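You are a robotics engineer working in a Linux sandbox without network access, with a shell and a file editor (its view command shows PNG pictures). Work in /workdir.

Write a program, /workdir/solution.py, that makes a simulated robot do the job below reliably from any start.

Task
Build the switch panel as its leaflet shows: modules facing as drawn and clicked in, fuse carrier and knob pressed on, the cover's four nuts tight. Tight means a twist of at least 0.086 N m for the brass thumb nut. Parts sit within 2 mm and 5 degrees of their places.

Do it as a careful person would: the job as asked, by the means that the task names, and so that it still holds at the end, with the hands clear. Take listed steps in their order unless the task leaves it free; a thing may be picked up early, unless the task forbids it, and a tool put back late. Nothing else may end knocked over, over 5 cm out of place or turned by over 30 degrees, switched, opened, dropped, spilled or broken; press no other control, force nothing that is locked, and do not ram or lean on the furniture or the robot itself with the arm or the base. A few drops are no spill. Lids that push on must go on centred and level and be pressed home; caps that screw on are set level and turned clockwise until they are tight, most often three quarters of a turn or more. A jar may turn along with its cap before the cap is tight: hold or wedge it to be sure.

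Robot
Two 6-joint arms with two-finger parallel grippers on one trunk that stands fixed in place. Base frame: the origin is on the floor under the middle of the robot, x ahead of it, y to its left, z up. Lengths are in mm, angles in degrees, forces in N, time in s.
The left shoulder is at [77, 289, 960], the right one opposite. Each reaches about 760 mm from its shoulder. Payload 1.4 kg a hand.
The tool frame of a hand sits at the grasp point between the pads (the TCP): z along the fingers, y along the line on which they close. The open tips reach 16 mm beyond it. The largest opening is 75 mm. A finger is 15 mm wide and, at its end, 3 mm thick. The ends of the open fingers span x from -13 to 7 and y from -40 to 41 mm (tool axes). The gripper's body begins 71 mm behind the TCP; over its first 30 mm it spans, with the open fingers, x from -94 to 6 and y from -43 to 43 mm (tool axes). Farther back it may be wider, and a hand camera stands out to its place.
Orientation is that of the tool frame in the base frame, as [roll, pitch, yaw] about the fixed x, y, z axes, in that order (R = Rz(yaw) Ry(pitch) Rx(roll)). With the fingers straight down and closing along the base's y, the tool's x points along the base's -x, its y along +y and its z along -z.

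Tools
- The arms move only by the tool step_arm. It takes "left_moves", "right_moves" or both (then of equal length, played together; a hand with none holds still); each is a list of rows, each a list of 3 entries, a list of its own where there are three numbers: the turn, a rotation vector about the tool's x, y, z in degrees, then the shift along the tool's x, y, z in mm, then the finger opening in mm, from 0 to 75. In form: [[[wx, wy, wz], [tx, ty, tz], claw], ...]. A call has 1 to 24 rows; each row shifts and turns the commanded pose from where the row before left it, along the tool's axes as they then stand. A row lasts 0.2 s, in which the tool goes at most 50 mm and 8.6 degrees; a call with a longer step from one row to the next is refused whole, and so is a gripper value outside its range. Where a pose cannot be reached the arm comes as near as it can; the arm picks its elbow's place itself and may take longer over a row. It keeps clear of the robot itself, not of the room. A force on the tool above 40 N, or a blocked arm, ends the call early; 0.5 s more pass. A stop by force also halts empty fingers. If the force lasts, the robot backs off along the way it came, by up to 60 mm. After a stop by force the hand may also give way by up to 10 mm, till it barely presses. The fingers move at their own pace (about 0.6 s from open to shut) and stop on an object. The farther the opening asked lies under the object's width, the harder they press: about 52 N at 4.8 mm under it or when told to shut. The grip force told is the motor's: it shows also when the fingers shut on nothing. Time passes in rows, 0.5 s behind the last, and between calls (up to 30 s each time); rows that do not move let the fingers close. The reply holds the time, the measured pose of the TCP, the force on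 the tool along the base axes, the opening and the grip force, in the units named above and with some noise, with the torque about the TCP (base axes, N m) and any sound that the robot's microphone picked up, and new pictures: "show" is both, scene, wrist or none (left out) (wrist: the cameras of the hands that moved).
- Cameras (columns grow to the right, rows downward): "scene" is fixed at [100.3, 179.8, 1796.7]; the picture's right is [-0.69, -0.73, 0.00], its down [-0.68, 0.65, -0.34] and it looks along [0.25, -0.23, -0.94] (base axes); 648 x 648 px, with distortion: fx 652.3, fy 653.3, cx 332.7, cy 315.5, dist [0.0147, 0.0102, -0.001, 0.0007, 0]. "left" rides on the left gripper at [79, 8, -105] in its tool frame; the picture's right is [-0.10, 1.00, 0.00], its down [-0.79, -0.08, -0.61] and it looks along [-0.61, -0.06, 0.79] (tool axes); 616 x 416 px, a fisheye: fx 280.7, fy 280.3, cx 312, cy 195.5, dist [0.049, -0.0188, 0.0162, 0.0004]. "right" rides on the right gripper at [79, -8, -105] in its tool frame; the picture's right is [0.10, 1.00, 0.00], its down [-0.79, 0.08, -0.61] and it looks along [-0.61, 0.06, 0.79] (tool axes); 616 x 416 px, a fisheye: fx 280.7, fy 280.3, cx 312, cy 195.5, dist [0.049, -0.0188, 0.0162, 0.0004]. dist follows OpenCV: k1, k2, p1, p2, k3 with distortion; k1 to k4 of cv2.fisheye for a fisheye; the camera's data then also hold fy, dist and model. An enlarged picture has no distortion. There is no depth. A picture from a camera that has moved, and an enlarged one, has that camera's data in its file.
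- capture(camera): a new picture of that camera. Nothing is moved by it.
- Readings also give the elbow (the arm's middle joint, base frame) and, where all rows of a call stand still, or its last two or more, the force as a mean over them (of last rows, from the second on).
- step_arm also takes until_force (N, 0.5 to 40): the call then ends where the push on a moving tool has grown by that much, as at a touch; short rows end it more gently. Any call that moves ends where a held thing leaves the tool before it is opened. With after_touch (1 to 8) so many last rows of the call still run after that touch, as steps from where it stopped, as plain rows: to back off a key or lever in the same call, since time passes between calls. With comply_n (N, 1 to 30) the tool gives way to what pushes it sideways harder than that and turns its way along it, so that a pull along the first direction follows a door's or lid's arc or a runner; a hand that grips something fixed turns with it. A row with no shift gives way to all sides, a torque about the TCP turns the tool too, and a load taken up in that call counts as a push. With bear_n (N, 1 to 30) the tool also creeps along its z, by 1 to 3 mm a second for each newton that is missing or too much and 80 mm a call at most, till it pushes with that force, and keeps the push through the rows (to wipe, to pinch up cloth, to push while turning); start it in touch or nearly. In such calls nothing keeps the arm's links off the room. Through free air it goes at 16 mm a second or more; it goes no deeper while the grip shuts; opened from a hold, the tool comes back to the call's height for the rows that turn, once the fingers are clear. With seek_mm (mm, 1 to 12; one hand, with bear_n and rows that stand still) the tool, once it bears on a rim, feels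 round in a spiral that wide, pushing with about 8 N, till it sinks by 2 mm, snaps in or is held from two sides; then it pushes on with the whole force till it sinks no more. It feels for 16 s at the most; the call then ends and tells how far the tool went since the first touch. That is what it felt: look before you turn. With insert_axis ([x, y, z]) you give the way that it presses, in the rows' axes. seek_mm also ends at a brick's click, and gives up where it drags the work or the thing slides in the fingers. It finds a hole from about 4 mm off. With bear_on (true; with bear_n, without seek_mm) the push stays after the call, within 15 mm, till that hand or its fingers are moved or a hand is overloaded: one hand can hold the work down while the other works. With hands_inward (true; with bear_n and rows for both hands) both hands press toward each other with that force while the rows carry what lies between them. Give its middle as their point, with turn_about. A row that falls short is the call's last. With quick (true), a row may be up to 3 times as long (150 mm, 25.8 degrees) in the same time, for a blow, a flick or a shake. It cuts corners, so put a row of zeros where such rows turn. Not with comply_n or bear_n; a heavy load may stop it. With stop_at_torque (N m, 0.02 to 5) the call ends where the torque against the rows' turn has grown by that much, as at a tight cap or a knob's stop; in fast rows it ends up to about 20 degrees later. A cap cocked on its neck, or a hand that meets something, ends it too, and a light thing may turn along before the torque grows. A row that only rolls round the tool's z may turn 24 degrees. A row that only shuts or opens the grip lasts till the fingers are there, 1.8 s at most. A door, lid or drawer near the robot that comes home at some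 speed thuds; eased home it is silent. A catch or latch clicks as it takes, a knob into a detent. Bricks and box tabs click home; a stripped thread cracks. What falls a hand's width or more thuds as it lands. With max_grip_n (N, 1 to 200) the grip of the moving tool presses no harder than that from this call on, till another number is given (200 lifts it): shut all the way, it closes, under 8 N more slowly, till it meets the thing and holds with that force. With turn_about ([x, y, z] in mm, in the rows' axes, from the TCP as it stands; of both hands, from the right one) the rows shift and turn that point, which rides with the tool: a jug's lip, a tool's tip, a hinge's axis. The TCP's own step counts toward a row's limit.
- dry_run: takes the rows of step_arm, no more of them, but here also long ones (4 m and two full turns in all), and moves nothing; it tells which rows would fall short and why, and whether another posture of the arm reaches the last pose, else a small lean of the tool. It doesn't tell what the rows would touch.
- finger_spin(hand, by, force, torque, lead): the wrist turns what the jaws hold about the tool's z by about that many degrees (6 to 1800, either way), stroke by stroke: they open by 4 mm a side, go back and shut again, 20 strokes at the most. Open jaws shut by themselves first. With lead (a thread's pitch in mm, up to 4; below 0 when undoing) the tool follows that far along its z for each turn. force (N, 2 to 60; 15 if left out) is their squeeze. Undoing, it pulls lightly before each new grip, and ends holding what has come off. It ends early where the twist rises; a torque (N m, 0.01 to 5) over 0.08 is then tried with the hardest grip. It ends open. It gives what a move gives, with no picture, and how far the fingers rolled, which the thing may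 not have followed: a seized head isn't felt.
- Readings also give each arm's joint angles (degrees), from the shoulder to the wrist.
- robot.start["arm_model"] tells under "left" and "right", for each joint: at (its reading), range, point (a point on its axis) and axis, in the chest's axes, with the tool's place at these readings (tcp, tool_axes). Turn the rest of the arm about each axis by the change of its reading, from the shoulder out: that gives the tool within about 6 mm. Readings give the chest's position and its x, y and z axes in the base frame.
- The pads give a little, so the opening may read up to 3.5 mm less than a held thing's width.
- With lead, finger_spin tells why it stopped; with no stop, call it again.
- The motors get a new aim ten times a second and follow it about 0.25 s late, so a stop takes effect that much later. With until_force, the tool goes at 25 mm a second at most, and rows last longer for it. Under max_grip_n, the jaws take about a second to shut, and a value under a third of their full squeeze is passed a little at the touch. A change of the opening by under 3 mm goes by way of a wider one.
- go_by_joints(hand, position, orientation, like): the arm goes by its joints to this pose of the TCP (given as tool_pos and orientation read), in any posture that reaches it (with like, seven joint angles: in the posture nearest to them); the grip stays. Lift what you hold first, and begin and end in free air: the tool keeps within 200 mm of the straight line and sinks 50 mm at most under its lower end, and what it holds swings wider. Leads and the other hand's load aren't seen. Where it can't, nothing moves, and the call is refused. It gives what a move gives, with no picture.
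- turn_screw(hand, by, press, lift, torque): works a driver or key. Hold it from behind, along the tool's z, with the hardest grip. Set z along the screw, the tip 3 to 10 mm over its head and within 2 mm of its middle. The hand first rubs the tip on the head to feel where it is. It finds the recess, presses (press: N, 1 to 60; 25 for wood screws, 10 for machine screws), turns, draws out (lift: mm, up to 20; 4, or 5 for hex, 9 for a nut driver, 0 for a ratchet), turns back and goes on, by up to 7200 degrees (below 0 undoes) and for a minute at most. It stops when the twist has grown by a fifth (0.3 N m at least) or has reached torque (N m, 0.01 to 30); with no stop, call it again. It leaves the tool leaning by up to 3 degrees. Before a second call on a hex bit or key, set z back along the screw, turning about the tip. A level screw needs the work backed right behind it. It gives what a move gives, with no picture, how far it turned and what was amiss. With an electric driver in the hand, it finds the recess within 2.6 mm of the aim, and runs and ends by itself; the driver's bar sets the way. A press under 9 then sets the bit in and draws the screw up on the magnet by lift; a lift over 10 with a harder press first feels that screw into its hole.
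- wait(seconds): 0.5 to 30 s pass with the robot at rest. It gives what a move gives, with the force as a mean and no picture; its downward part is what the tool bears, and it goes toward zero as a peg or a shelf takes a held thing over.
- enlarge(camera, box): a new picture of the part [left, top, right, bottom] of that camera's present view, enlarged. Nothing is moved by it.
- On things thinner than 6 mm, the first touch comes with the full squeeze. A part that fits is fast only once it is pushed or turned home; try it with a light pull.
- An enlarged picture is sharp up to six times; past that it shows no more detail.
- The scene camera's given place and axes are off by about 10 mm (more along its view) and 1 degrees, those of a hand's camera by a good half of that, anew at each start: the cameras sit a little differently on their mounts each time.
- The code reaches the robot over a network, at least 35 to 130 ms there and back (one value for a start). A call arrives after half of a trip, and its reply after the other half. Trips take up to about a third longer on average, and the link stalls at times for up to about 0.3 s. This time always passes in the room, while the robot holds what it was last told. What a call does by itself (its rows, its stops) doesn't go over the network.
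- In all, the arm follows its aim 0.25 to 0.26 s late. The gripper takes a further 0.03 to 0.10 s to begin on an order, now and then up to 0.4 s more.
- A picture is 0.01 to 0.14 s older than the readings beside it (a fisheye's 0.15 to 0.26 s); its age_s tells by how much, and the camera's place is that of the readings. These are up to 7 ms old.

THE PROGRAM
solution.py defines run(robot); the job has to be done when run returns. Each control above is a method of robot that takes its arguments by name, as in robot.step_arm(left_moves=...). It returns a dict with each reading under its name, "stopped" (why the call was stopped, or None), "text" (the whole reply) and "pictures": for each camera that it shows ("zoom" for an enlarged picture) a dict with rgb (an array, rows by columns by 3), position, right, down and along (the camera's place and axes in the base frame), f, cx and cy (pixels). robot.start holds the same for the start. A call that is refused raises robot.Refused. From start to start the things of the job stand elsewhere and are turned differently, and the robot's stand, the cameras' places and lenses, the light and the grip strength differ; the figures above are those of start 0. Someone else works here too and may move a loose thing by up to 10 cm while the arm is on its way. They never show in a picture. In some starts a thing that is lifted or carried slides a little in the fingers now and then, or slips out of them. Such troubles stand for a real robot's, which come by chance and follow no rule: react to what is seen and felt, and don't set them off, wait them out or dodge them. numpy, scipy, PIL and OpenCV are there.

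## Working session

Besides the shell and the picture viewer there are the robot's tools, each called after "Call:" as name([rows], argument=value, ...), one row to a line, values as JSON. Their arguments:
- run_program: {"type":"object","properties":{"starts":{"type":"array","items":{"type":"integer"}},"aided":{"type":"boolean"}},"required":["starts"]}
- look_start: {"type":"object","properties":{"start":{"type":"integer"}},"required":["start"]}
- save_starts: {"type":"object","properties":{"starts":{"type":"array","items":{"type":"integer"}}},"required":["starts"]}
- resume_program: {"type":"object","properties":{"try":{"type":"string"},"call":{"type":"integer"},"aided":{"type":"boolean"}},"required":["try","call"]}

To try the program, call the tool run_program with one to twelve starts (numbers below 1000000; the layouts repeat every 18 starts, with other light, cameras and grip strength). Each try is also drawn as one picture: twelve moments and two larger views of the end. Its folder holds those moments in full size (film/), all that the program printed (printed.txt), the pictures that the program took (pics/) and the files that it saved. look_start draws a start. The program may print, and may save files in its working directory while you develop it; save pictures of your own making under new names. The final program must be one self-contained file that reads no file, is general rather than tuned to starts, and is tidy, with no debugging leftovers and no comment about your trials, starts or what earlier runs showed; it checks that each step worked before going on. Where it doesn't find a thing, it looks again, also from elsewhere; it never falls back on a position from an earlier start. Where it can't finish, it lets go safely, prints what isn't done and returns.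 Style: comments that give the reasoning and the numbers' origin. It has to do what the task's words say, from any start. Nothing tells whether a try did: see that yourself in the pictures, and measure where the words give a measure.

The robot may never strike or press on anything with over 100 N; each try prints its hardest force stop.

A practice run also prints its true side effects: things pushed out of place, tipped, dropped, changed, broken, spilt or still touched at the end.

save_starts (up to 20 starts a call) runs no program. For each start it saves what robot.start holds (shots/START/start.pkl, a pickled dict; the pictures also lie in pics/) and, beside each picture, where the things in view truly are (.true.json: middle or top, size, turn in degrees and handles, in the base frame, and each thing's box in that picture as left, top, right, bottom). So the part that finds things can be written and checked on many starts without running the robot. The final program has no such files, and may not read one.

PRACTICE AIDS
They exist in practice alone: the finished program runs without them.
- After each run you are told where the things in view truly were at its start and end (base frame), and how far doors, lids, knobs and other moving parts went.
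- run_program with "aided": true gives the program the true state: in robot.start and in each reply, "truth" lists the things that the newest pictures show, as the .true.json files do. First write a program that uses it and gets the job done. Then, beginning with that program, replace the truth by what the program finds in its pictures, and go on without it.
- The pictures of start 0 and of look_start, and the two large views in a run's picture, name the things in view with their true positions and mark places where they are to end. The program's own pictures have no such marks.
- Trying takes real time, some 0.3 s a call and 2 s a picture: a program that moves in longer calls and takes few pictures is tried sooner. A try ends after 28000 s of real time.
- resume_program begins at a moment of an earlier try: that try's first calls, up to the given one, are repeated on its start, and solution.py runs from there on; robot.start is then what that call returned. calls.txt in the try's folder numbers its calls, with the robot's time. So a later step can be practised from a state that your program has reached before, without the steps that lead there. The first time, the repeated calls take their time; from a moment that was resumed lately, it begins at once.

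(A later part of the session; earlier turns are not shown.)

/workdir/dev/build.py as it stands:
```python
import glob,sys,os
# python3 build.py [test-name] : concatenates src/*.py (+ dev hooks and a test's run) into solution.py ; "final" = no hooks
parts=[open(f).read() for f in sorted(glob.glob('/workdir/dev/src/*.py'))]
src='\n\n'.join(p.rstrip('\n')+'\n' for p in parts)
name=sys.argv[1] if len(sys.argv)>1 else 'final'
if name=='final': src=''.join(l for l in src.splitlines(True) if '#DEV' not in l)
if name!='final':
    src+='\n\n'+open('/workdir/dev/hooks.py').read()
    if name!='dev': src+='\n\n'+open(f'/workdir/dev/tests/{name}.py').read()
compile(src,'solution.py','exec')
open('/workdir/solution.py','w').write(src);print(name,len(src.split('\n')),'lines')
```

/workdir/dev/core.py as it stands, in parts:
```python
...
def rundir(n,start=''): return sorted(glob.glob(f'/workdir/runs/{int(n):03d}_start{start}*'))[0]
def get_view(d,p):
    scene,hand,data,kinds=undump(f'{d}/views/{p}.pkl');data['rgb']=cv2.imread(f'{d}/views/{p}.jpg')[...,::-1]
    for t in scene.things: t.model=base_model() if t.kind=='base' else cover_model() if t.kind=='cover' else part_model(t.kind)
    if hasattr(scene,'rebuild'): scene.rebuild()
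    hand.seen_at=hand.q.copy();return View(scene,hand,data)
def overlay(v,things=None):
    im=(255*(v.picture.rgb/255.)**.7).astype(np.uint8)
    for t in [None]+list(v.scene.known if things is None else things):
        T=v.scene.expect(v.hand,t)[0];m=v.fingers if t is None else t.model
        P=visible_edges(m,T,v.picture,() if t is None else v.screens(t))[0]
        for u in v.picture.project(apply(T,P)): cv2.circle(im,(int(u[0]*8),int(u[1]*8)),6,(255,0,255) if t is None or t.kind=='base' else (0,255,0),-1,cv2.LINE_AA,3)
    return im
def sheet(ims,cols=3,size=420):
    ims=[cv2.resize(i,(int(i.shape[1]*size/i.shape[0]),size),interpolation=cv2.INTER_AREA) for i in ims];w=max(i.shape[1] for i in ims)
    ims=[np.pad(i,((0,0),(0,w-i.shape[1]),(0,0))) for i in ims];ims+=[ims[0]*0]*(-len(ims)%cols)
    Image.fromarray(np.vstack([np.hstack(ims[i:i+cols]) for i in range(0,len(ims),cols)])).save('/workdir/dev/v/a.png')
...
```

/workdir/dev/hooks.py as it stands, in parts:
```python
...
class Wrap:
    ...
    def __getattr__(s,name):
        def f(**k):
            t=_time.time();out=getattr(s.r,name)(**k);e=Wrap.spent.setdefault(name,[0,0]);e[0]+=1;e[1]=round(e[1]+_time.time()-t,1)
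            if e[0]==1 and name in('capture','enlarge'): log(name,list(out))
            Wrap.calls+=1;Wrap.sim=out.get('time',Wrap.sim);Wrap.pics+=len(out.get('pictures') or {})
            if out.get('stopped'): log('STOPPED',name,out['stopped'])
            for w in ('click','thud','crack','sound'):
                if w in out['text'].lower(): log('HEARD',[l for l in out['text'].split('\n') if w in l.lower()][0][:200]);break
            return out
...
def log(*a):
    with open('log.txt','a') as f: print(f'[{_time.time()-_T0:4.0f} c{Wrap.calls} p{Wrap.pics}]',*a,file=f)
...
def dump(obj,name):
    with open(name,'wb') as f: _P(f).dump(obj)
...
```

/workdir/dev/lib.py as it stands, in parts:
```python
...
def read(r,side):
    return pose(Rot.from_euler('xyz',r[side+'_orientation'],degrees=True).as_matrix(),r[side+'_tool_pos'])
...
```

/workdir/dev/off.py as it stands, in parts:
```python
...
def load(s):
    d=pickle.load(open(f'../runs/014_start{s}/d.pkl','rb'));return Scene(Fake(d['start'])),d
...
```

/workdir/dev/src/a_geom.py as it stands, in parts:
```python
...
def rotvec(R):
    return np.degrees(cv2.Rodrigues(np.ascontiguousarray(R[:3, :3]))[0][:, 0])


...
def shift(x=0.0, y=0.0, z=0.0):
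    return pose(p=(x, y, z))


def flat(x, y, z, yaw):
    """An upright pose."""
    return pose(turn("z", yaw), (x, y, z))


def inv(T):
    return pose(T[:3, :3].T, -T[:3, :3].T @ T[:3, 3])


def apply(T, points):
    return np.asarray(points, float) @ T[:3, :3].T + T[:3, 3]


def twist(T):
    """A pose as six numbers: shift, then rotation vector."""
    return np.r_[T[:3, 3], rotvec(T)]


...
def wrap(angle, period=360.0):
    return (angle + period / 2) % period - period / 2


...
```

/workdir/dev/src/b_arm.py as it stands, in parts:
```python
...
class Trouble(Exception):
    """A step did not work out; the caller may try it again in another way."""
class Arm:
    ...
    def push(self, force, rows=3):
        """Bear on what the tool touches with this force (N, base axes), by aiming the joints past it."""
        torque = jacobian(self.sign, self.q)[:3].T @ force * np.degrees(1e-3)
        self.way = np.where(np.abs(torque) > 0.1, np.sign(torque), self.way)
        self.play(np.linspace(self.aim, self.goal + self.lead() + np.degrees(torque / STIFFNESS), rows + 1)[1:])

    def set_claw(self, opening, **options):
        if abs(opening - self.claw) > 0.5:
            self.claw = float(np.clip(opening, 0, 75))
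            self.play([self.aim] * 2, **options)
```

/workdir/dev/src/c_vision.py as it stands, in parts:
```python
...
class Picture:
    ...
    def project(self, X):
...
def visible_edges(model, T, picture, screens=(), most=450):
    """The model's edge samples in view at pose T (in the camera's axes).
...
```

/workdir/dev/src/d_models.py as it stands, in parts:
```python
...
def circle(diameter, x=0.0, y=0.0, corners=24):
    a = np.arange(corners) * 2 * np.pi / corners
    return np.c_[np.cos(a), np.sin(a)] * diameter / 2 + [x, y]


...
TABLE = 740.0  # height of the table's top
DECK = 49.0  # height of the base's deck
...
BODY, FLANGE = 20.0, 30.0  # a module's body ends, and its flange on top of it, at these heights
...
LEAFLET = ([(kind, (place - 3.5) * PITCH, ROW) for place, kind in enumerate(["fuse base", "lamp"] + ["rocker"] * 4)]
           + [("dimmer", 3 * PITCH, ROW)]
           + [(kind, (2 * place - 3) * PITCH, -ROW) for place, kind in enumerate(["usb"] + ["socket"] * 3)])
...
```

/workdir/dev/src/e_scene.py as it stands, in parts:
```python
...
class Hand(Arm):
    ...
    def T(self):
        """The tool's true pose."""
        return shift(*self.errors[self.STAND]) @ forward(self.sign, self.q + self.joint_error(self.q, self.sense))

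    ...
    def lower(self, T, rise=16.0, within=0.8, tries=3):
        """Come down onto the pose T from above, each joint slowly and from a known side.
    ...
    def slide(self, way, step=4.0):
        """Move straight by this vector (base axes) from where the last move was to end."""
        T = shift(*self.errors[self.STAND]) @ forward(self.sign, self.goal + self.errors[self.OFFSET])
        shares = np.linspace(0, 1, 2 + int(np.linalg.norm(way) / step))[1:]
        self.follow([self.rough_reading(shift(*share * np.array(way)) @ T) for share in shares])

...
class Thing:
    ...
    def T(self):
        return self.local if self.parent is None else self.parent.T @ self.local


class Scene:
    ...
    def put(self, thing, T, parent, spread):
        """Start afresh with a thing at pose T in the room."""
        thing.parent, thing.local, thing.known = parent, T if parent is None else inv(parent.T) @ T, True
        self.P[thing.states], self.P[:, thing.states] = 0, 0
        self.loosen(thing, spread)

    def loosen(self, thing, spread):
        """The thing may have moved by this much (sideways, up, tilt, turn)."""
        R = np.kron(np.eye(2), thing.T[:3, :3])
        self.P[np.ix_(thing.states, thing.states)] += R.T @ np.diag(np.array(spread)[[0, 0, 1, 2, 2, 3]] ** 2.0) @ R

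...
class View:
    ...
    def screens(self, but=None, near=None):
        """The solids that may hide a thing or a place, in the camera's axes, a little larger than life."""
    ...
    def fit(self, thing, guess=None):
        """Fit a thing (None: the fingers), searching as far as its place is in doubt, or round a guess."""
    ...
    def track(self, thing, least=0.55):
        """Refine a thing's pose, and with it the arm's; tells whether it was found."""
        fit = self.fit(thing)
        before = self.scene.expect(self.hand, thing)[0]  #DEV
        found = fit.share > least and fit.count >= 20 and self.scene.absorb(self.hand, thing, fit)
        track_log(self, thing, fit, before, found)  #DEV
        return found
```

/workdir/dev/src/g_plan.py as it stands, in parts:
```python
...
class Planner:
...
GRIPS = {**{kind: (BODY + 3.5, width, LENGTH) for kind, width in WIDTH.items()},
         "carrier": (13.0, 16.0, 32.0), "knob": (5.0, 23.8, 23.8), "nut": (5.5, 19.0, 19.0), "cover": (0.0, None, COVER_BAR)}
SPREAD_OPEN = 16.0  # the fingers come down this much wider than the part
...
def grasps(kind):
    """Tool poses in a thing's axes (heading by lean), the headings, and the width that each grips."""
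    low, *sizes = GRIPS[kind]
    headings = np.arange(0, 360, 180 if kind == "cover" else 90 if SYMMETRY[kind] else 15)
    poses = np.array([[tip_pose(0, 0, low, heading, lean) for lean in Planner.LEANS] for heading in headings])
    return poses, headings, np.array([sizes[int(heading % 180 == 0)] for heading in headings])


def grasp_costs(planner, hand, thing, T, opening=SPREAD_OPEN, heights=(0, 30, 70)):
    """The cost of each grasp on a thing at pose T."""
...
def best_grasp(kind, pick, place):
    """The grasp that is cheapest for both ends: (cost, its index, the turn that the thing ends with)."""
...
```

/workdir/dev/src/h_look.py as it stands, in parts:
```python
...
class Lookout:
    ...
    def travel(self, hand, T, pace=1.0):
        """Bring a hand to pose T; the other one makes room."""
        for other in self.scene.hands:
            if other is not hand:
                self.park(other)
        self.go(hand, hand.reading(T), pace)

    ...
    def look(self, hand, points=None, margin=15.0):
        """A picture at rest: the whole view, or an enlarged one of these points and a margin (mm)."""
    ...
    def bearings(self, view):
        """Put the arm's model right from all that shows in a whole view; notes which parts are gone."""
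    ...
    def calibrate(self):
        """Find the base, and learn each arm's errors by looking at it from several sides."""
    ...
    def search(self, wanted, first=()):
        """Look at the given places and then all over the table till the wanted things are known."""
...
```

```bash
cd /workdir; cat dev/tab.py; python3 - <<'E'
import json,glob
f=sorted(glob.glob('shots/1/pics/*scene.true.json')+glob.glob('shots/1/*scene.true.json')); print(f)
d=json.load(open(f[0])); 
print(type(d)); 
for e in (d if isinstance(d,list) else d.get('things',d))[:30]: print({k:v for k,v in e.items() if k!='box'})
E
```

```text
import json
for s in range(18):
    th={}
    for c in ['scene','left','right']:
        for t in json.load(open(f'shots/{s}/pics/000_{c}.true.json'))['things']:
            th[(t['name'],tuple(t['centre']))]=t
    print(s, '; '.join(f"{t['name'].split()[-2][:5] }{t['name'].split()[-1][:2]} {int(t['centre'][0])},{int(t['centre'][1])},{int(t['yaw'])}" for t in th.values()))
['shots/1/pics/000_scene.true.json']
<class 'dict'>
{'name': 'yellow switch panel base', 'centre': [431.0, 89.0, 770.0], 'size': [284.0, 165.0, 61.0], 'yaw': -91.0, 'tilt': 0, 'foot_top_z': [740.0, 801.0]}
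{'name': 'brown cover plate', 'centre': [434.0, 424.0, 754.0], 'size': [278.0, 173.0, 4.0], 'yaw': 1.0, 'tilt': 0, 'foot_top_z': [752.0, 756.0]}
{'name': 'grey fuse base', 'centre': [582.0, -168.0, 755.0], 'size': [22.0, 45.0, 30.0], 'yaw': -105.0, 'tilt': 0, 'foot_top_z': [740.0, 770.0]}
{'name': 'red pilot lamp module', 'centre': [306.0, -23.0, 756.0], 'size': [22.0, 45.0, 33.0], 'yaw': 155.0, 'tilt': 0, 'foot_top_z': [740.0, 773.0]}
{'name': 'rocker switch', 'centre': [475.0, -343.0, 758.0], 'size': [22.0, 45.0, 35.0], 'yaw': -60.0, 'tilt': 0, 'foot_top_z': [740.0, 775.0]}
{'name': 'rocker switch', 'centre': [426.0, -146.0, 758.0], 'size': [22.0, 45.0, 35.0], 'yaw': 64.0, 'tilt': 0, 'foot_top_z': [740.0, 775.0]}
{'name': 'rocker switch', 'centre': [638.0, -177.0, 758.0], 'size': [22.0, 45.0, 35.0], 'yaw': -180.0, 'tilt': 0, 'foot_top_z': [740.0, 775.0]}
{'name': 'rocker switch', 'centre': [608.0, -234.0, 758.0], 'size': [22.0, 45.0, 35.0], 'yaw': -82.0, 'tilt': 0, 'foot_top_z': [740.0, 775.0]}
{'name': 'dimmer module', 'centre': [336.0, -155.0, 760.0], 'size': [44.0, 45.0, 40.0], 'yaw': 82.0, 'tilt': 0, 'foot_top_z': [740.0, 780.0]}
{'name': 'black usb module', 'centre': [371.0, -337.0, 755.0], 'size': [44.0, 45.0, 30.0], 'yaw': -72.0, 'tilt': 0, 'foot_top_z': [740.0, 770.0]}
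{'name': 'three-pin socket module', 'centre': [312.0, -252.0, 755.0], 'size': [44.0, 45.0, 30.0], 'yaw': 72.0, 'tilt': 0, 'foot_top_z': [740.0, 770.0]}
{'name': 'three-pin socket module', 'centre': [409.0, -215.0, 755.0], 'size': [44.0, 45.0, 30.0], 'yaw': -52.0, 'tilt': 0, 'foot_top_z': [740.0, 770.0]}
{'name': 'three-pin socket module', 'centre': [515.0, -212.0, 755.0], 'size': [44.0, 45.0, 30.0], 'yaw': -87.0, 'tilt': 0, 'foot_top_z': [740.0, 770.0]}
{'name': 'blue fuse carrier', 'centre': [587.0, -277.0, 751.0], 'size': [16.0, 32.0, 22.0], 'yaw': -109.0, 'tilt': 0, 'foot_top_z': [740.0, 762.0]}
{'name': 'black dimmer knob', 'centre': [443.0, -279.0, 747.0], 'size': [24.0, 24.0, 15.0], 'yaw': 177.0, 'tilt': 0, 'foot_top_z': [740.0, 755.0]}
{'name': 'brass thumb nut', 'centre': [275.0, 40.0, 747.0], 'size': [19.0, 19.0, 14.0], 'yaw': -34.0, 'tilt': 0, 'foot_top_z': [740.0, 754.0]}
```

```bash
cd /workdir/dev; python3 plan_test.py 1 | cut -c1-260
```

```text
1 fuse r2.5/50 lamp l0.1/5 rock r2.0/40 rock r2.2/40 ROCK(0.0,0.1) ROCK(inf,0.1) DIMM(0.0,0.2) usb r1.7/40 sock r0.6/20 sock r0.2/15 sock r2.0/5 cove l3.0/40 knob r0.7/20 carr r2.5/50
3 fuse r1.9/40 lamp r1.6/40 rock r1.4/35 rock r3.0/50 ROCK(inf,1.0) ROCK(0.4,0.9) dimm r1.8/35 usb r0.7/25 sock r0.4/20 sock r0.2/15 sock r0.2/15 cove l3.0/40 knob r1.2/30 CARR(inf,0.3)
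5 fuse r0.1/0 lamp r0.0/0 rock r0.0/0 rock r0.5/-10 rock r1.0/20 ROCK(0.7,0.0) dimm r0.1/5 usb r0.1/10 sock r0.3/-10 sock r0.4/15 SOCK(inf,0.0) cove l3.0/40 knob r0.4/-5 carr r2.6/50
7 FUSE(0.4,0.3) lamp r2.7/50 rock r2.4/45 rock r4.6/55 ROCK(inf,1.3) rock r3.8/45 DIMM(0.0,1.1) usb l0.2/10 sock r0.9/30 sock r2.7/20 SOCK(1.2,0.1) cove l3.0/40 knob r1.2/30 carr r3.5/55
9 fuse r0.9/30 lamp r0.2/15 rock r0.2/15 rock r0.2/10 rock r0.2/10 ROCK(1.1,0.1) dimm r0.6/5 usb r0.1/10 sock r0.0/5 sock r0.0/0 SOCK(inf,0.0) cove l3.0/40 knob r0.3/0 carr r0.4/20
11 fuse r1.4/35 lamp r1.5/30 rock r1.1/30 rock r1.2/25 rock r2.4/45 rock r3.4/50 dimm r0.3/15 usb r0.4/20 sock r0.2/10 sock r0.2/15 sock r0.3/0 cove l3.0/40 knob r0.5/15 carr r1.7/40
13 fuse r3.7/55 lamp r0.4/20 rock r0.2/15 rock r0.3/10 rock r0.6/25 rock r2.6/45 dimm r0.0/5 usb r0.1/10 sock r0.0/5 sock r0.0/0 sock r0.0/0 cove l3.0/40 knob r0.3/-5 carr r0.6/25
15 FUSE(0.1,0.3) LAMP(0.6,0.3) rock r2.3/45 rock r4.2/50 ROCK(inf,1.2) ROCK(0.6,1.2) dimm r2.4/45 usb r1.6/40 sock r0.9/30 sock r0.5/20 sock r0.4/15 cove l3.0/40 knob r1.4/30 carr r3.5/55
17 fuse r1.2/35 lamp l0.0/0 rock r2.6/25 rock r3.1/20 ROCK(1.6,0.0) ROCK(inf,0.0) dimm r0.1/10 usb r2.1/-15 sock l0.0/0 sock r0.1/10 sock r1.7/0 cove l3.0/40 KNOB(inf,0.0) carr r1.4/35
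```

```bash
cd /workdir/dev; cat > src/i_handle.py <<'E'
# ----------------------------------------------------------------------------------------------
# Picking things up and putting them down
# ----------------------------------------------------------------------------------------------

def outline_of(thing, T=None):
    return apply(thing.T if T is None else T, np.concatenate(thing.model.corners))


class Handler(Lookout):
    def sight(self, hand, things, points, margin=12.0):
        """Put these things right from one close picture of the points; tells whether all were found."""
        view = self.look(hand, points, margin)
        return all([view.track(thing) for thing in things])

    def align(self, hand, goal, seen, rise, within):
        """Lower the tool to the pose goal() till a picture (taken by seen) shows that it stands there."""
        for attempt in range(5):
            hand.lower(goal(), rise, within)
            if not seen():
                raise Trouble("lost sight of the work")
            miss = goal()[:3, 3] - hand.T[:3, 3]
            log("align", miss, rotvec(goal()[:3, :3] @ hand.T[:3, :3].T), "short", hand.short)  #DEV
            if np.linalg.norm(miss[:2]) < within * (1 + attempt / 4) and abs(miss[2]) < 3:
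                return miss
        raise Trouble(f"the {hand.side} hand does not come to rest where it should")

    def pick(self, hand, thing, grasp, width):
        """Take a thing up; grasp is the tool's pose in the thing's axes."""
        drop = thing.model.height + 4 - GRIPS[thing.kind][0]
        hand.set_claw(width + SPREAD_OPEN)
        self.travel(hand, shift(z=70) @ thing.T @ grasp)
        self.scene.loosen(thing, (2, 0, 0, 2))
        if not self.sight(hand, [thing], outline_of(thing), 25):
            raise Trouble(f"the {thing.kind} is not where it was")
        miss = self.align(hand, lambda: shift(z=drop) @ thing.T @ grasp, lambda: self.sight(hand, [thing], outline_of(thing)), 16, 2.0)
        hand.slide((0, 0, miss[2] - drop))
        log("down", hand.short)  #DEV
        hand.set_claw(0)
        log("shut", hand.width, hand.squeeze, hand.short)  #DEV
        if abs(hand.width + 1 - width) > 3.5:
            raise Trouble(f"the fingers did not close on the {thing.kind}")
        self.scene.put(thing, thing.T, hand, (1.5, 1, 2, 3))
        hand.slide((0, 0, 40))
        if not self.sight(hand, [thing], outline_of(thing)):
            raise Trouble(f"the {thing.kind} is not in the hand")
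        log("held", twist(inv(inv(grasp)) @ thing.local))  #DEV

    def bring(self, hand, thing, seat, hover, within):
        """Bring a held thing to hover above its seat on the base."""
        def goal(height=hover):
            return shift(z=height) @ self.base.T @ seat @ inv(thing.local)

        def seen():
            self.scene.loosen(thing, (0.3, 0.3, 0.5, 0.5))
            return self.sight(hand, [self.base, thing], np.r_[outline_of(thing), outline_of(thing, self.base.T @ seat)], 20)

        self.travel(hand, goal(hover + 25))
        self.bearings(self.look(hand))
        if not seen():
            raise Trouble("lost sight of the work")
        return self.align(hand, goal, seen, 16, within)

    def release(self, hand, thing, width, parent):
        hand.set_claw(width + 7)
        self.scene.put(thing, thing.T, parent, (1, 2, 2, 2))
        hand.slide((0, 0, 35))
E
cat > tests/common.py <<'E'
import subprocess,re
NAMES={'panelba':'base','coverpl':'cover','fuseba':'fuse base','lampmo':'lamp','rockesw':'rocker','dimmemo':'dimmer','usbmo':'usb','sockemo':'socket','fuseca':'carrier','dimmekn':'knob','thumbnu':'nut'}
def start_no(): return int(re.search(r'start(\d+)',os.getcwd()).group(1))
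def preload(job):
    line=subprocess.run(['python3','dev/tab.py'],cwd='/workdir',capture_output=True,text=True).stdout.strip().split('\n')[start_no()%18]
    sc=job.scene;off=0
    for item in line.split(' ',1)[1].split('; '):
        name,v=item.split();x,y,yaw=map(float,v.split(','))
        if name=='panelba': off=(sc.base.T@shift(-7))[:2,3]-[x,y];log('gauge',off);continue
        t=next(t for t in sc.things if t.kind==NAMES[name] and not t.known)
        sc.put(t,flat(x+off[0],y+off[1],TABLE+(12 if t.kind=='cover' else 0),yaw),None,(4,.1,.1,2))
def truth_rel(job,word,near):
    """true pose of the named thing relative to the true base, and the base"""
    tr=Wrap.truth;tr=tr['things'] if isinstance(tr,dict) else tr
    b=[t for t in tr if 'panel base' in t['name']];c=[t for t in tr if word in t['name']]
    if not b or not c: return 'no truth',[t['name'] for t in tr]
    B=flat(*b[0]['centre'][:2],740,b[0]['yaw'])@shift(7)
    t=min(c,key=lambda t:np.linalg.norm(np.array(t['centre'])-near))
    return apply(inv(B),t['centre']),'yaw',wrap(t['yaw']-b[0]['yaw']),'tilt',t['tilt'],'foot',t['foot_top_z'][0]-740,'base',b[0]['centre'][:2],b[0]['yaw']
E
cat > tests/p1.py <<'E'
def run(robot):
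    os.mkdir('views');job=Handler(Wrap(robot));sc=job.scene;P=job.planner
    job.calibrate();preload(job)
    for kind,x,y in [LEAFLET[i] for i in (1,8,9,2,3,7)]:
        seat=shift(x,y,DECK-BODY);best=[]
        for part in [t for t in sc.known if t.kind==kind and t.parent is None]:
            for h in sc.hands:
                a=grasp_costs(P,h,part,part.T);b=grasp_costs(P,h,part,sc.base.T@seat,6,(15,35,60))
                best.append(best_grasp(kind,a,b)+(h,part))
        cost,idx,turned,hand,part=min(best,key=lambda e:e[0])
        poses,headings,widths=grasps(kind);seat=seat@flat(0,0,0,turned)
        log('PLAN',kind,hand.side,round(cost,2),'heading',headings[idx[0]],'lean',Planner.LEANS[idx[1]],turned)
        if not np.isfinite(cost): continue
        word={'usb':'usb','lamp':'lamp','socket':'socket','rocker':'rocker'}[kind]
        def state(tag):
            ok=job.sight(hand,[sc.base,part],outline_of(part),20)
            log(tag,ok,'est',twist(inv(sc.base.T@seat)@part.T),'short',hand.short,'F',hand.force,'\n        true',*truth_rel(job,word,part.T[:3,3]))
        try:
            job.pick(hand,part,poses[idx],widths[idx[0]])
            miss=job.bring(hand,part,seat,37,0.8);state('hover')
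            ygrip=headings[idx[0]]%180==0
            hand.slide((0,0,miss[2]-22));sc.loosen(part,(.5,.5,1,1));state('in')
            if ygrip:
                hand.slide((0,0,-15));sc.loosen(part,(.5,.5,1,1));state('deep');hand.heard=''
                for F in (5,10,15,20,28):
                    hand.push(np.array([0,0,-F]));log('push',F,hand.short,hand.force,hand.q-hand.goal)
                    if 'click' in hand.heard: break
                log(hand.reply['text'][-400:]);sc.loosen(part,(.5,.5,1,1));state('pushed');hand.push(np.zeros(3))
            job.release(hand,part,widths[idx[0]],sc.base);sc.loosen(part,(0,6,0,0));state('let go')
        except Trouble: log(traceback.format_exc());hand.set_claw(60);break
        dump(job,f'job_{Wrap.calls}.pkl')
    log('sim',Wrap.sim,Wrap.spent)
E
python3 - <<'E'
s=open('build.py').read()
s=s.replace("src+='\\n\\n'+open(f'/workdir/dev/tests/{name}.py').read()","src+='\\n\\n'+open('/workdir/dev/tests/common.py').read()+'\\n\\n'+open(f'/workdir/dev/tests/{name}.py').read()")
open('build.py','w').write(s)
s=open('hooks.py').read()
s=s.replace("            if out.get('stopped')","            if out.get('pictures'): Wrap.truth=out.get('truth')\n            if out.get('stopped')")
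open('hooks.py','w').write(s)
E
python3 build.py p1
```

```text
p1 1598 lines
```

Call:
run_program(starts=[19,27], aided=true)

```text
start 19: the program ran to its end; ended at 136 s after 86 calls; force stops 0; side effects: none; picture: runs/016_start19/film.png
truly, at the start (base frame, mm): yellow switch panel base middle [431.0, 89.0, 770.0], turned -91.0 degrees; brown cover plate middle [434.0, 424.0, 754.0], turned 1.0 degrees; grey fuse base middle [582.0, -168.0, 755.0], turned -105.0 degrees; red pilot lamp module middle [306.0, -23.0, 756.0], turned 155.0 degrees; rocker switch middle [475.0, -343.0, 758.0], turned -60.0 degrees; rocker switch middle [426.0, -146.0, 758.0], turned 64.0 degrees; rocker switch middle [638.0, -177.0, 758.0], turned -180.0 degrees; rocker switch middle [608.0, -234.0, 758.0], turned -82.0 degrees; dimmer module middle [336.0, -155.0, 760.0], turned 82.0 degrees; black usb module middle [371.0, -337.0, 755.0], turned -72.0 degrees; three-pin socket module middle [312.0, -252.0, 755.0], turned 72.0 degrees; three-pin socket module middle [409.0, -215.0, 755.0], turned -52.0 degrees; three-pin socket module middle [515.0, -212.0, 755.0], turned -87.0 degrees; blue fuse carrier middle [587.0, -277.0, 751.0], turned -109.0 degrees; black dimmer knob middle [443.0, -279.0, 747.0], turned 177.0 degrees; brass thumb nut middle [275.0, 40.0, 747.0], turned -34.0 degrees
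truly, at the end (base frame, mm): yellow switch panel base middle [432.0, 89.0, 770.0], turned -91.0 degrees; brown cover plate middle [434.0, 424.0, 754.0], turned 1.0 degrees; grey fuse base middle [582.0, -168.0, 755.0], turned -105.0 degrees; red pilot lamp module middle [470.0, 138.0, 799.0], turned -91.0 degrees; rocker switch middle [475.0, -343.0, 758.0], turned -60.0 degrees; rocker switch middle [458.0, -106.0, 758.0], turned 61.0 degrees; rocker switch middle [638.0, -177.0, 758.0], turned -180.0 degrees; rocker switch middle [608.0, -234.0, 758.0], turned -82.0 degrees; dimmer module middle [336.0, -155.0, 760.0], turned 82.0 degrees; black usb module middle [371.0, -337.0, 755.0], turned -72.0 degrees; three-pin socket module middle [312.0, -252.0, 755.0], turned 72.0 degrees; three-pin socket module middle [395.0, 105.0, 784.0], turned -91.0 degrees; three-pin socket module middle [515.0, -212.0, 755.0], turned -87.0 degrees; blue fuse carrier middle [587.0, -277.0, 751.0], turned -109.0 degrees; black dimmer knob middle [443.0, -279.0, 747.0], turned 177.0 degrees; brass thumb nut middle [275.0, 40.0, 747.0], turned -34.0 degrees

start 27: the program ran to its end; ended at 80 s after 48 calls; force stops 0; side effects: none; picture: runs/016_start27/film.png
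truly, at the start (base frame, mm): yellow switch panel base middle [383.0, -6.0, 770.0], turned -87.0 degrees; brown cover plate middle [403.0, 315.0, 754.0], turned -5.0 degrees; grey fuse base middle [548.0, -478.0, 755.0], turned -81.0 degrees; red pilot lamp module middle [364.0, -196.0, 756.0], turned -82.0 degrees; rocker switch middle [367.0, -284.0, 758.0], turned 95.0 degrees; rocker switch middle [457.0, -347.0, 758.0], turned 101.0 degrees; rocker switch middle [568.0, -387.0, 758.0], turned 120.0 degrees; rocker switch middle [442.0, -200.0, 758.0], turned -68.0 degrees; dimmer module middle [490.0, -413.0, 760.0], turned -43.0 degrees; black usb module middle [277.0, -293.0, 755.0], turned -107.0 degrees; three-pin socket module middle [441.0, -286.0, 755.0], turned -59.0 degrees; three-pin socket module middle [348.0, -406.0, 755.0], turned -122.0 degrees; three-pin socket module middle [553.0, -289.0, 755.0], turned 10.0 degrees; blue fuse carrier middle [243.0, -171.0, 751.0], turned 144.0 degrees; black dimmer knob middle [287.0, -446.0, 747.0], turned -9.0 degrees; brass thumb nut middle [259.0, 76.0, 747.0], turned -16.0 degrees
truly, at the end (base frame, mm): yellow switch panel base middle [383.0, -6.0, 770.0], turned -87.0 degrees; brown cover plate middle [403.0, 315.0, 754.0], turned -5.0 degrees; grey fuse base middle [548.0, -478.0, 755.0], turned -81.0 degrees; red pilot lamp module middle [420.0, 20.0, 798.0], turned -88.0 degrees; rocker switch middle [367.0, -284.0, 758.0], turned 95.0 degrees; rocker switch middle [457.0, -347.0, 758.0], turned 101.0 degrees; rocker switch middle [568.0, -387.0, 758.0], turned 120.0 degrees; rocker switch middle [442.0, -200.0, 758.0], turned -68.0 degrees; dimmer module middle [490.0, -413.0, 760.0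], turned -43.0 degrees; black usb module middle [277.0, -293.0, 755.0], turned -107.0 degrees; three-pin socket module middle [441.0, -286.0, 755.0], turned -59.0 degrees; three-pin socket module middle [348.0, -406.0, 755.0], turned -122.0 degrees; three-pin socket module middle [553.0, -289.0, 755.0], turned 10.0 degrees; blue fuse carrier middle [243.0, -171.0, 751.0], turned 144.0 degrees; black dimmer knob middle [287.0, -446.0, 747.0], turned -9.0 degrees; brass thumb nut middle [259.0, 76.0, 747.0], turned -16.0 degrees
```

```bash
cd /workdir; cut -c1-220 runs/016_start19/log.txt; echo; grep -v calib runs/016_start27/log.txt | cut -c1-220
```

```text
[   7 c5 p0] enlarge ['stopped', 'text', '1.85 times; it has an f, cx and cy of its own', 'truth', 'pictures']
[  13 c10 p2] capture ['stopped', 'text', 'taken', 'truth', 'pictures']
[  16 c11 p3] large base 0.52 [(np.float64(0.98), np.int64(440)), (np.float64(0.88), np.int64(394))]
[  16 c11 p3] calib right 0 1 [255. 490.] [433.93  80.53 740.    -0.     0.   -91.66]
[  21 c14 p4] calib right 70 2 [255. 535.] [433.24  82.74 740.     0.     0.   -91.31]
[  27 c17 p5] calib right -40 3 [255. 530.] [434.87  82.35 740.     0.     0.   -91.36]
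[  34 c21 p6] calib left 0 0 [250. 535.] [434.87  82.35 740.     0.     0.   -91.36]
[  39 c24 p7] calib left 70 1 [250. 535.] [433.61  78.15 740.     0.01   0.   -91.22]
[  45 c27 p8] calib left -40 2 [250. 530.] [433.33  79.21 740.     0.01   0.   -91.39]
[  51 c30 p9] calib left 30 3 [250. 530.] [433.33  79.3  740.     0.01   0.   -91.48]
[  51 c30 p9] gauge [ 2.51 -2.7 ]
[  51 c30 p9] PLAN lamp left 0.07 heading 90 lean 5 0
[  60 c37 p11] align [-0.07 -0.99  0.54] [-0.51  0.04 -0.87] short [-1.14  0.44 -0.54]
[  61 c38 p11] down [-1.14  0.26  0.16]
[  62 c39 p11] shut 20.6 59.1 [-0.82 -0.13  0.01]
[  67 c42 p12] held [-0.54  0.88 -0.76  0.92  0.75  0.03]
[  89 c52 p15] align [1.79 0.53 0.46] [-0.27  0.55  0.05] short [-0.97 -0.28 -1.51]
[  94 c55 p16] align [0.63 0.06 0.07] [-0.19  0.3  -0.56] short [-0.57 -0.08 -0.49]
[  97 c57 p17] hover True est [ 0.   -0.42 36.86  0.58  0.18  0.5 ] short [-0.74 -0.18 -0.73] F [ 0.7 -0.1  0.9] 
        true [-56.66  37.14  80.  ] yaw 0.0 tilt 0 foot 63.0 base [431.0, 89.0] -91.0
[ 101 c60 p18] in True est [ 0.25 -0.1  17.76 -0.41  0.1   0.21] short [-0.18 -0.5   2.62] F [0.3 1.1 0.7] 
        true [-55.67  38.16  61.  ] yaw 0.0 tilt 0 foot 45.0 base [431.0, 89.0] -91.0
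[ 106 c64 p19] let go True est [ 0.03 -0.82 16.37 -2.87  0.01 -0.09] short [-2.06  0.57 -4.68] F [ 0.6  0.6 -1.7] 
        true [-56.67  38.14  59.  ] yaw 0.0 tilt 2 foot 42.0 base [431.0, 89.0] -91.0
[ 107 c64 p19] PLAN socket left 1.98 heading 0 lean 40 0
[ 117 c72 p21] align [-2.84 -3.07 -0.16] [-0.19  0.07 -0.18] short [0.07 0.23 0.07]
[ 120 c75 p22] align [-0.1   0.01 -1.21] [ 0.11 -0.12 -0.12] short [ 0.14 -0.13  1.57]
[ 121 c76 p22] down [-0.45  0.23 -0.35]
[ 122 c77 p22] shut 43.5 58.9 [ 0.3  -0.96 -0.68]
[ 126 c80 p23] held [-0.32  0.32  2.19  0.31  0.16  0.14]
[ 136 c85 p25] Traceback (most recent call last):
  File "solution.py", line 1585, in run
    miss=job.bring(hand,part,seat,37,0.8);state('hover')
  File "solution.py", line 1488, in bring
    raise Trouble("lost sight of the work")
<run_path>.Trouble: lost sight of the work

[ 137 c86 p25] sim 136.4 {'go_by_joints': [2, 1.0], 'step_arm': [34, 59.8], 'wait': [25, 22.6], 'enlarge': [16, 22.0], 'capture': [9, 12.8]}

[   7 c5 p0] enlarge ['stopped', 'text', '1.85 times; it has an f, cx and cy of its own', 'truth', 'pictures']
[  13 c10 p2] capture ['stopped', 'text', 'taken', 'truth', 'pictures']
[  15 c11 p3] large base 0.4 [(np.float64(0.85), np.int64(356)), (np.float64(0.82), np.int64(309))]
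[  21 c14 p4] large base 0.39 [(np.float64(0.96), np.int64(352)), (np.float64(0.89), np.int64(317))]
[  52 c30 p9] gauge [13.55 -2.94]
[  52 c30 p9] PLAN lamp left 1.86 heading 0 lean 40 0
[  63 c37 p11] align [-0.57  0.49 -1.22] [ 0.1  -0.29 -0.  ] short [ 0.18 -0.03  1.95]
[  64 c38 p11] down [-0.81  0.68 -0.89]
[  65 c39 p11] shut 43.8 54.1 [-0.63 -0.14 -1.86]
[  70 c42 p12] held [ 2.75  0.24  3.23  0.28 -0.49 -0.26]
[  79 c47 p14] Traceback (most recent call last):
  File "solution.py", line 1585, in run
    miss=job.bring(hand,part,seat,37,0.8);state('hover')
  File "solution.py", line 1488, in bring
    raise Trouble("lost sight of the work")
<run_path>.Trouble: lost sight of the work

[  80 c48 p14] sim 80.4 {'go_by_joints': [2, 1.1], 'step_arm': [18, 29.9], 'wait': [14, 12.4], 'enlarge': [6, 9.7], 'capture': [8, 11.4]}
```

```bash
cd /workdir/dev; tail -4 ../runs/016_start19/track.txt; tail -5 ../runs/016_start27/track.txt; python3 - <<'E'
from core import *
a=rundir(16,19);b=rundir(16,27)
sheet([overlay(get_view(d,p)) for d,p in ((a,17),(a,19),(a,23),(a,25),(b,12),(b,14))],3,440)
E
```

```text
p24 left wide base 1 0.64 222 chi 3.2 [ 4.14 -0.56 -0.21 -0.09 -0.09 -0.24]
p24 left wide nut 1 0.96 68 chi 0.9 [ 0.18 -0.8  -1.95  0.28 -0.32 -0.19]
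p25 left zoom base 0 0.42 139 chi -1 [ 0.25  0.22 -0.19 -0.07  0.31  0.24]
p25 left zoom socket 1 0.95 142 chi 0.5 [-0.22  0.01  0.14  0.06 -0.23  0.26]
p13 left wide nut 0 0.0 0 chi -1 [0. 0. 0. 0. 0. 0.]
p13 left wide rocker 0 0.0 0 chi -1 [-19.19  -4.43   0.     0.     0.     0.  ]
p13 left wide carrier 1 0.71 52 chi 0.6 [ 2.    0.9   0.3   0.13 -0.03  1.9 ]
p14 left zoom base 0 0.5 168 chi -1 [ 1.39  0.43 -0.61  0.5   0.37  0.19]
p14 left zoom lamp 1 0.84 87 chi 0.1 [-0.02 -0.03 -0.09  0.07  0.04 -0.08]
```

View /workdir/dev/v/a.png

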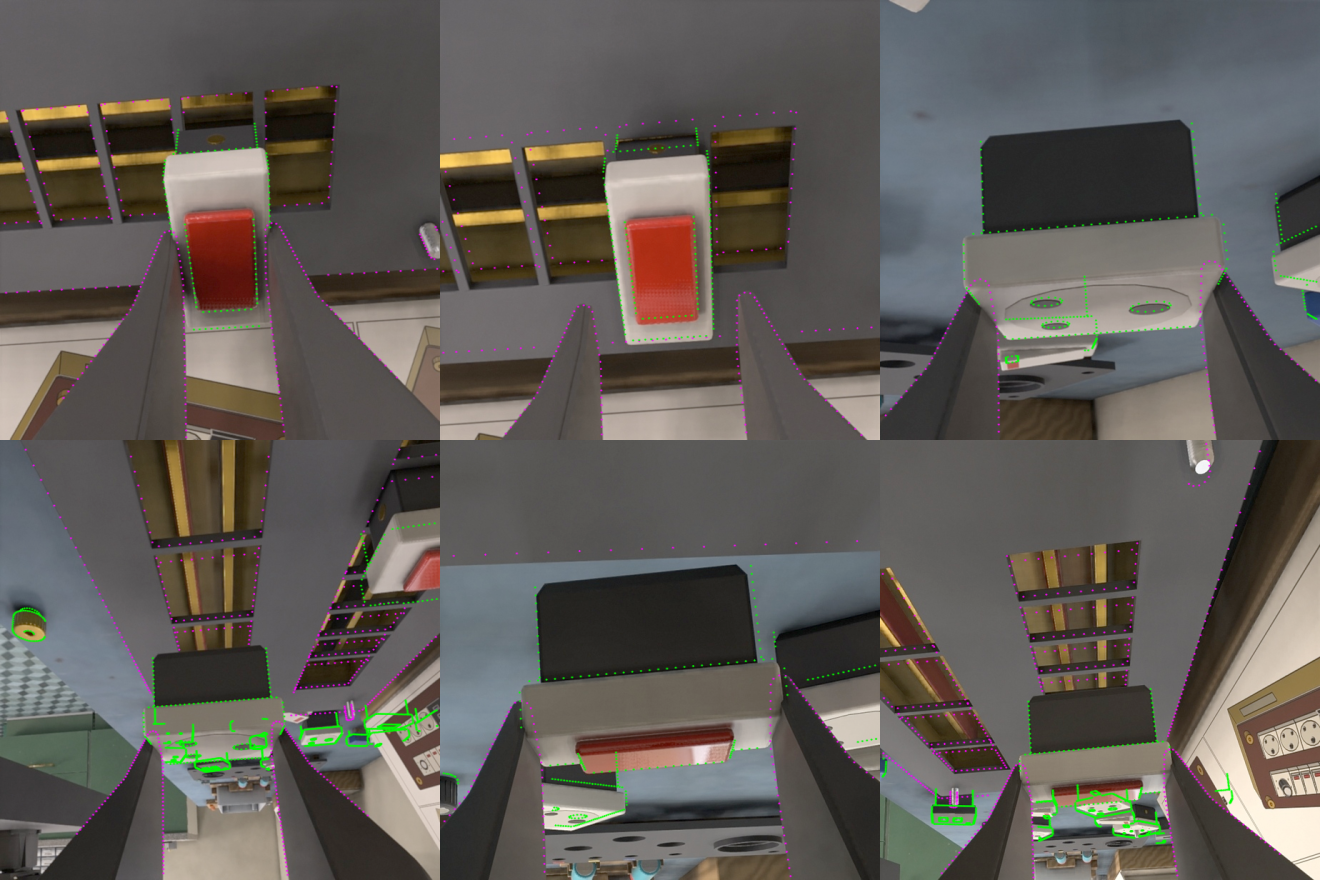

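```bash
cd /workdir/dev; python3 - <<'E'
from core import *
a=rundir(16,19);b=rundir(16,27)
ims=[]
for d,p,box in ((a,25,(130,0,460,330)),(b,14,(130,140,400,410))):
    v=get_view(d,p);f=v.fit(v.scene.base);print(f.share,v.picture.rgb.shape)
    k=2.5;im=cv2.resize((255*(v.picture.rgb/255.)**.6).astype(np.uint8),None,fx=k,fy=k,interpolation=cv2.INTER_CUBIC)
    P=visible_edges(v.scene.base.model,f.T,v.picture,v.screens(v.scene.base))[0]
    for u,q in zip(v.picture.project(apply(f.T,P)),P): cv2.circle(im,(int((u[0]+.5)*k*8),int((u[1]+.5)*k*8)),12,(255,0,255) if q[2]>48 else (0,255,255),-1,cv2.LINE_AA,3)
    x0,y0,x1,y1=(np.array(box)*k).astype(int);ims.append(im[y0:y1,x0:x1])
sheet(ims,2,680)
E
```

```text
0.41389728096676737 (616, 616, 3)
0.484149855907781 (616, 616, 3)
```

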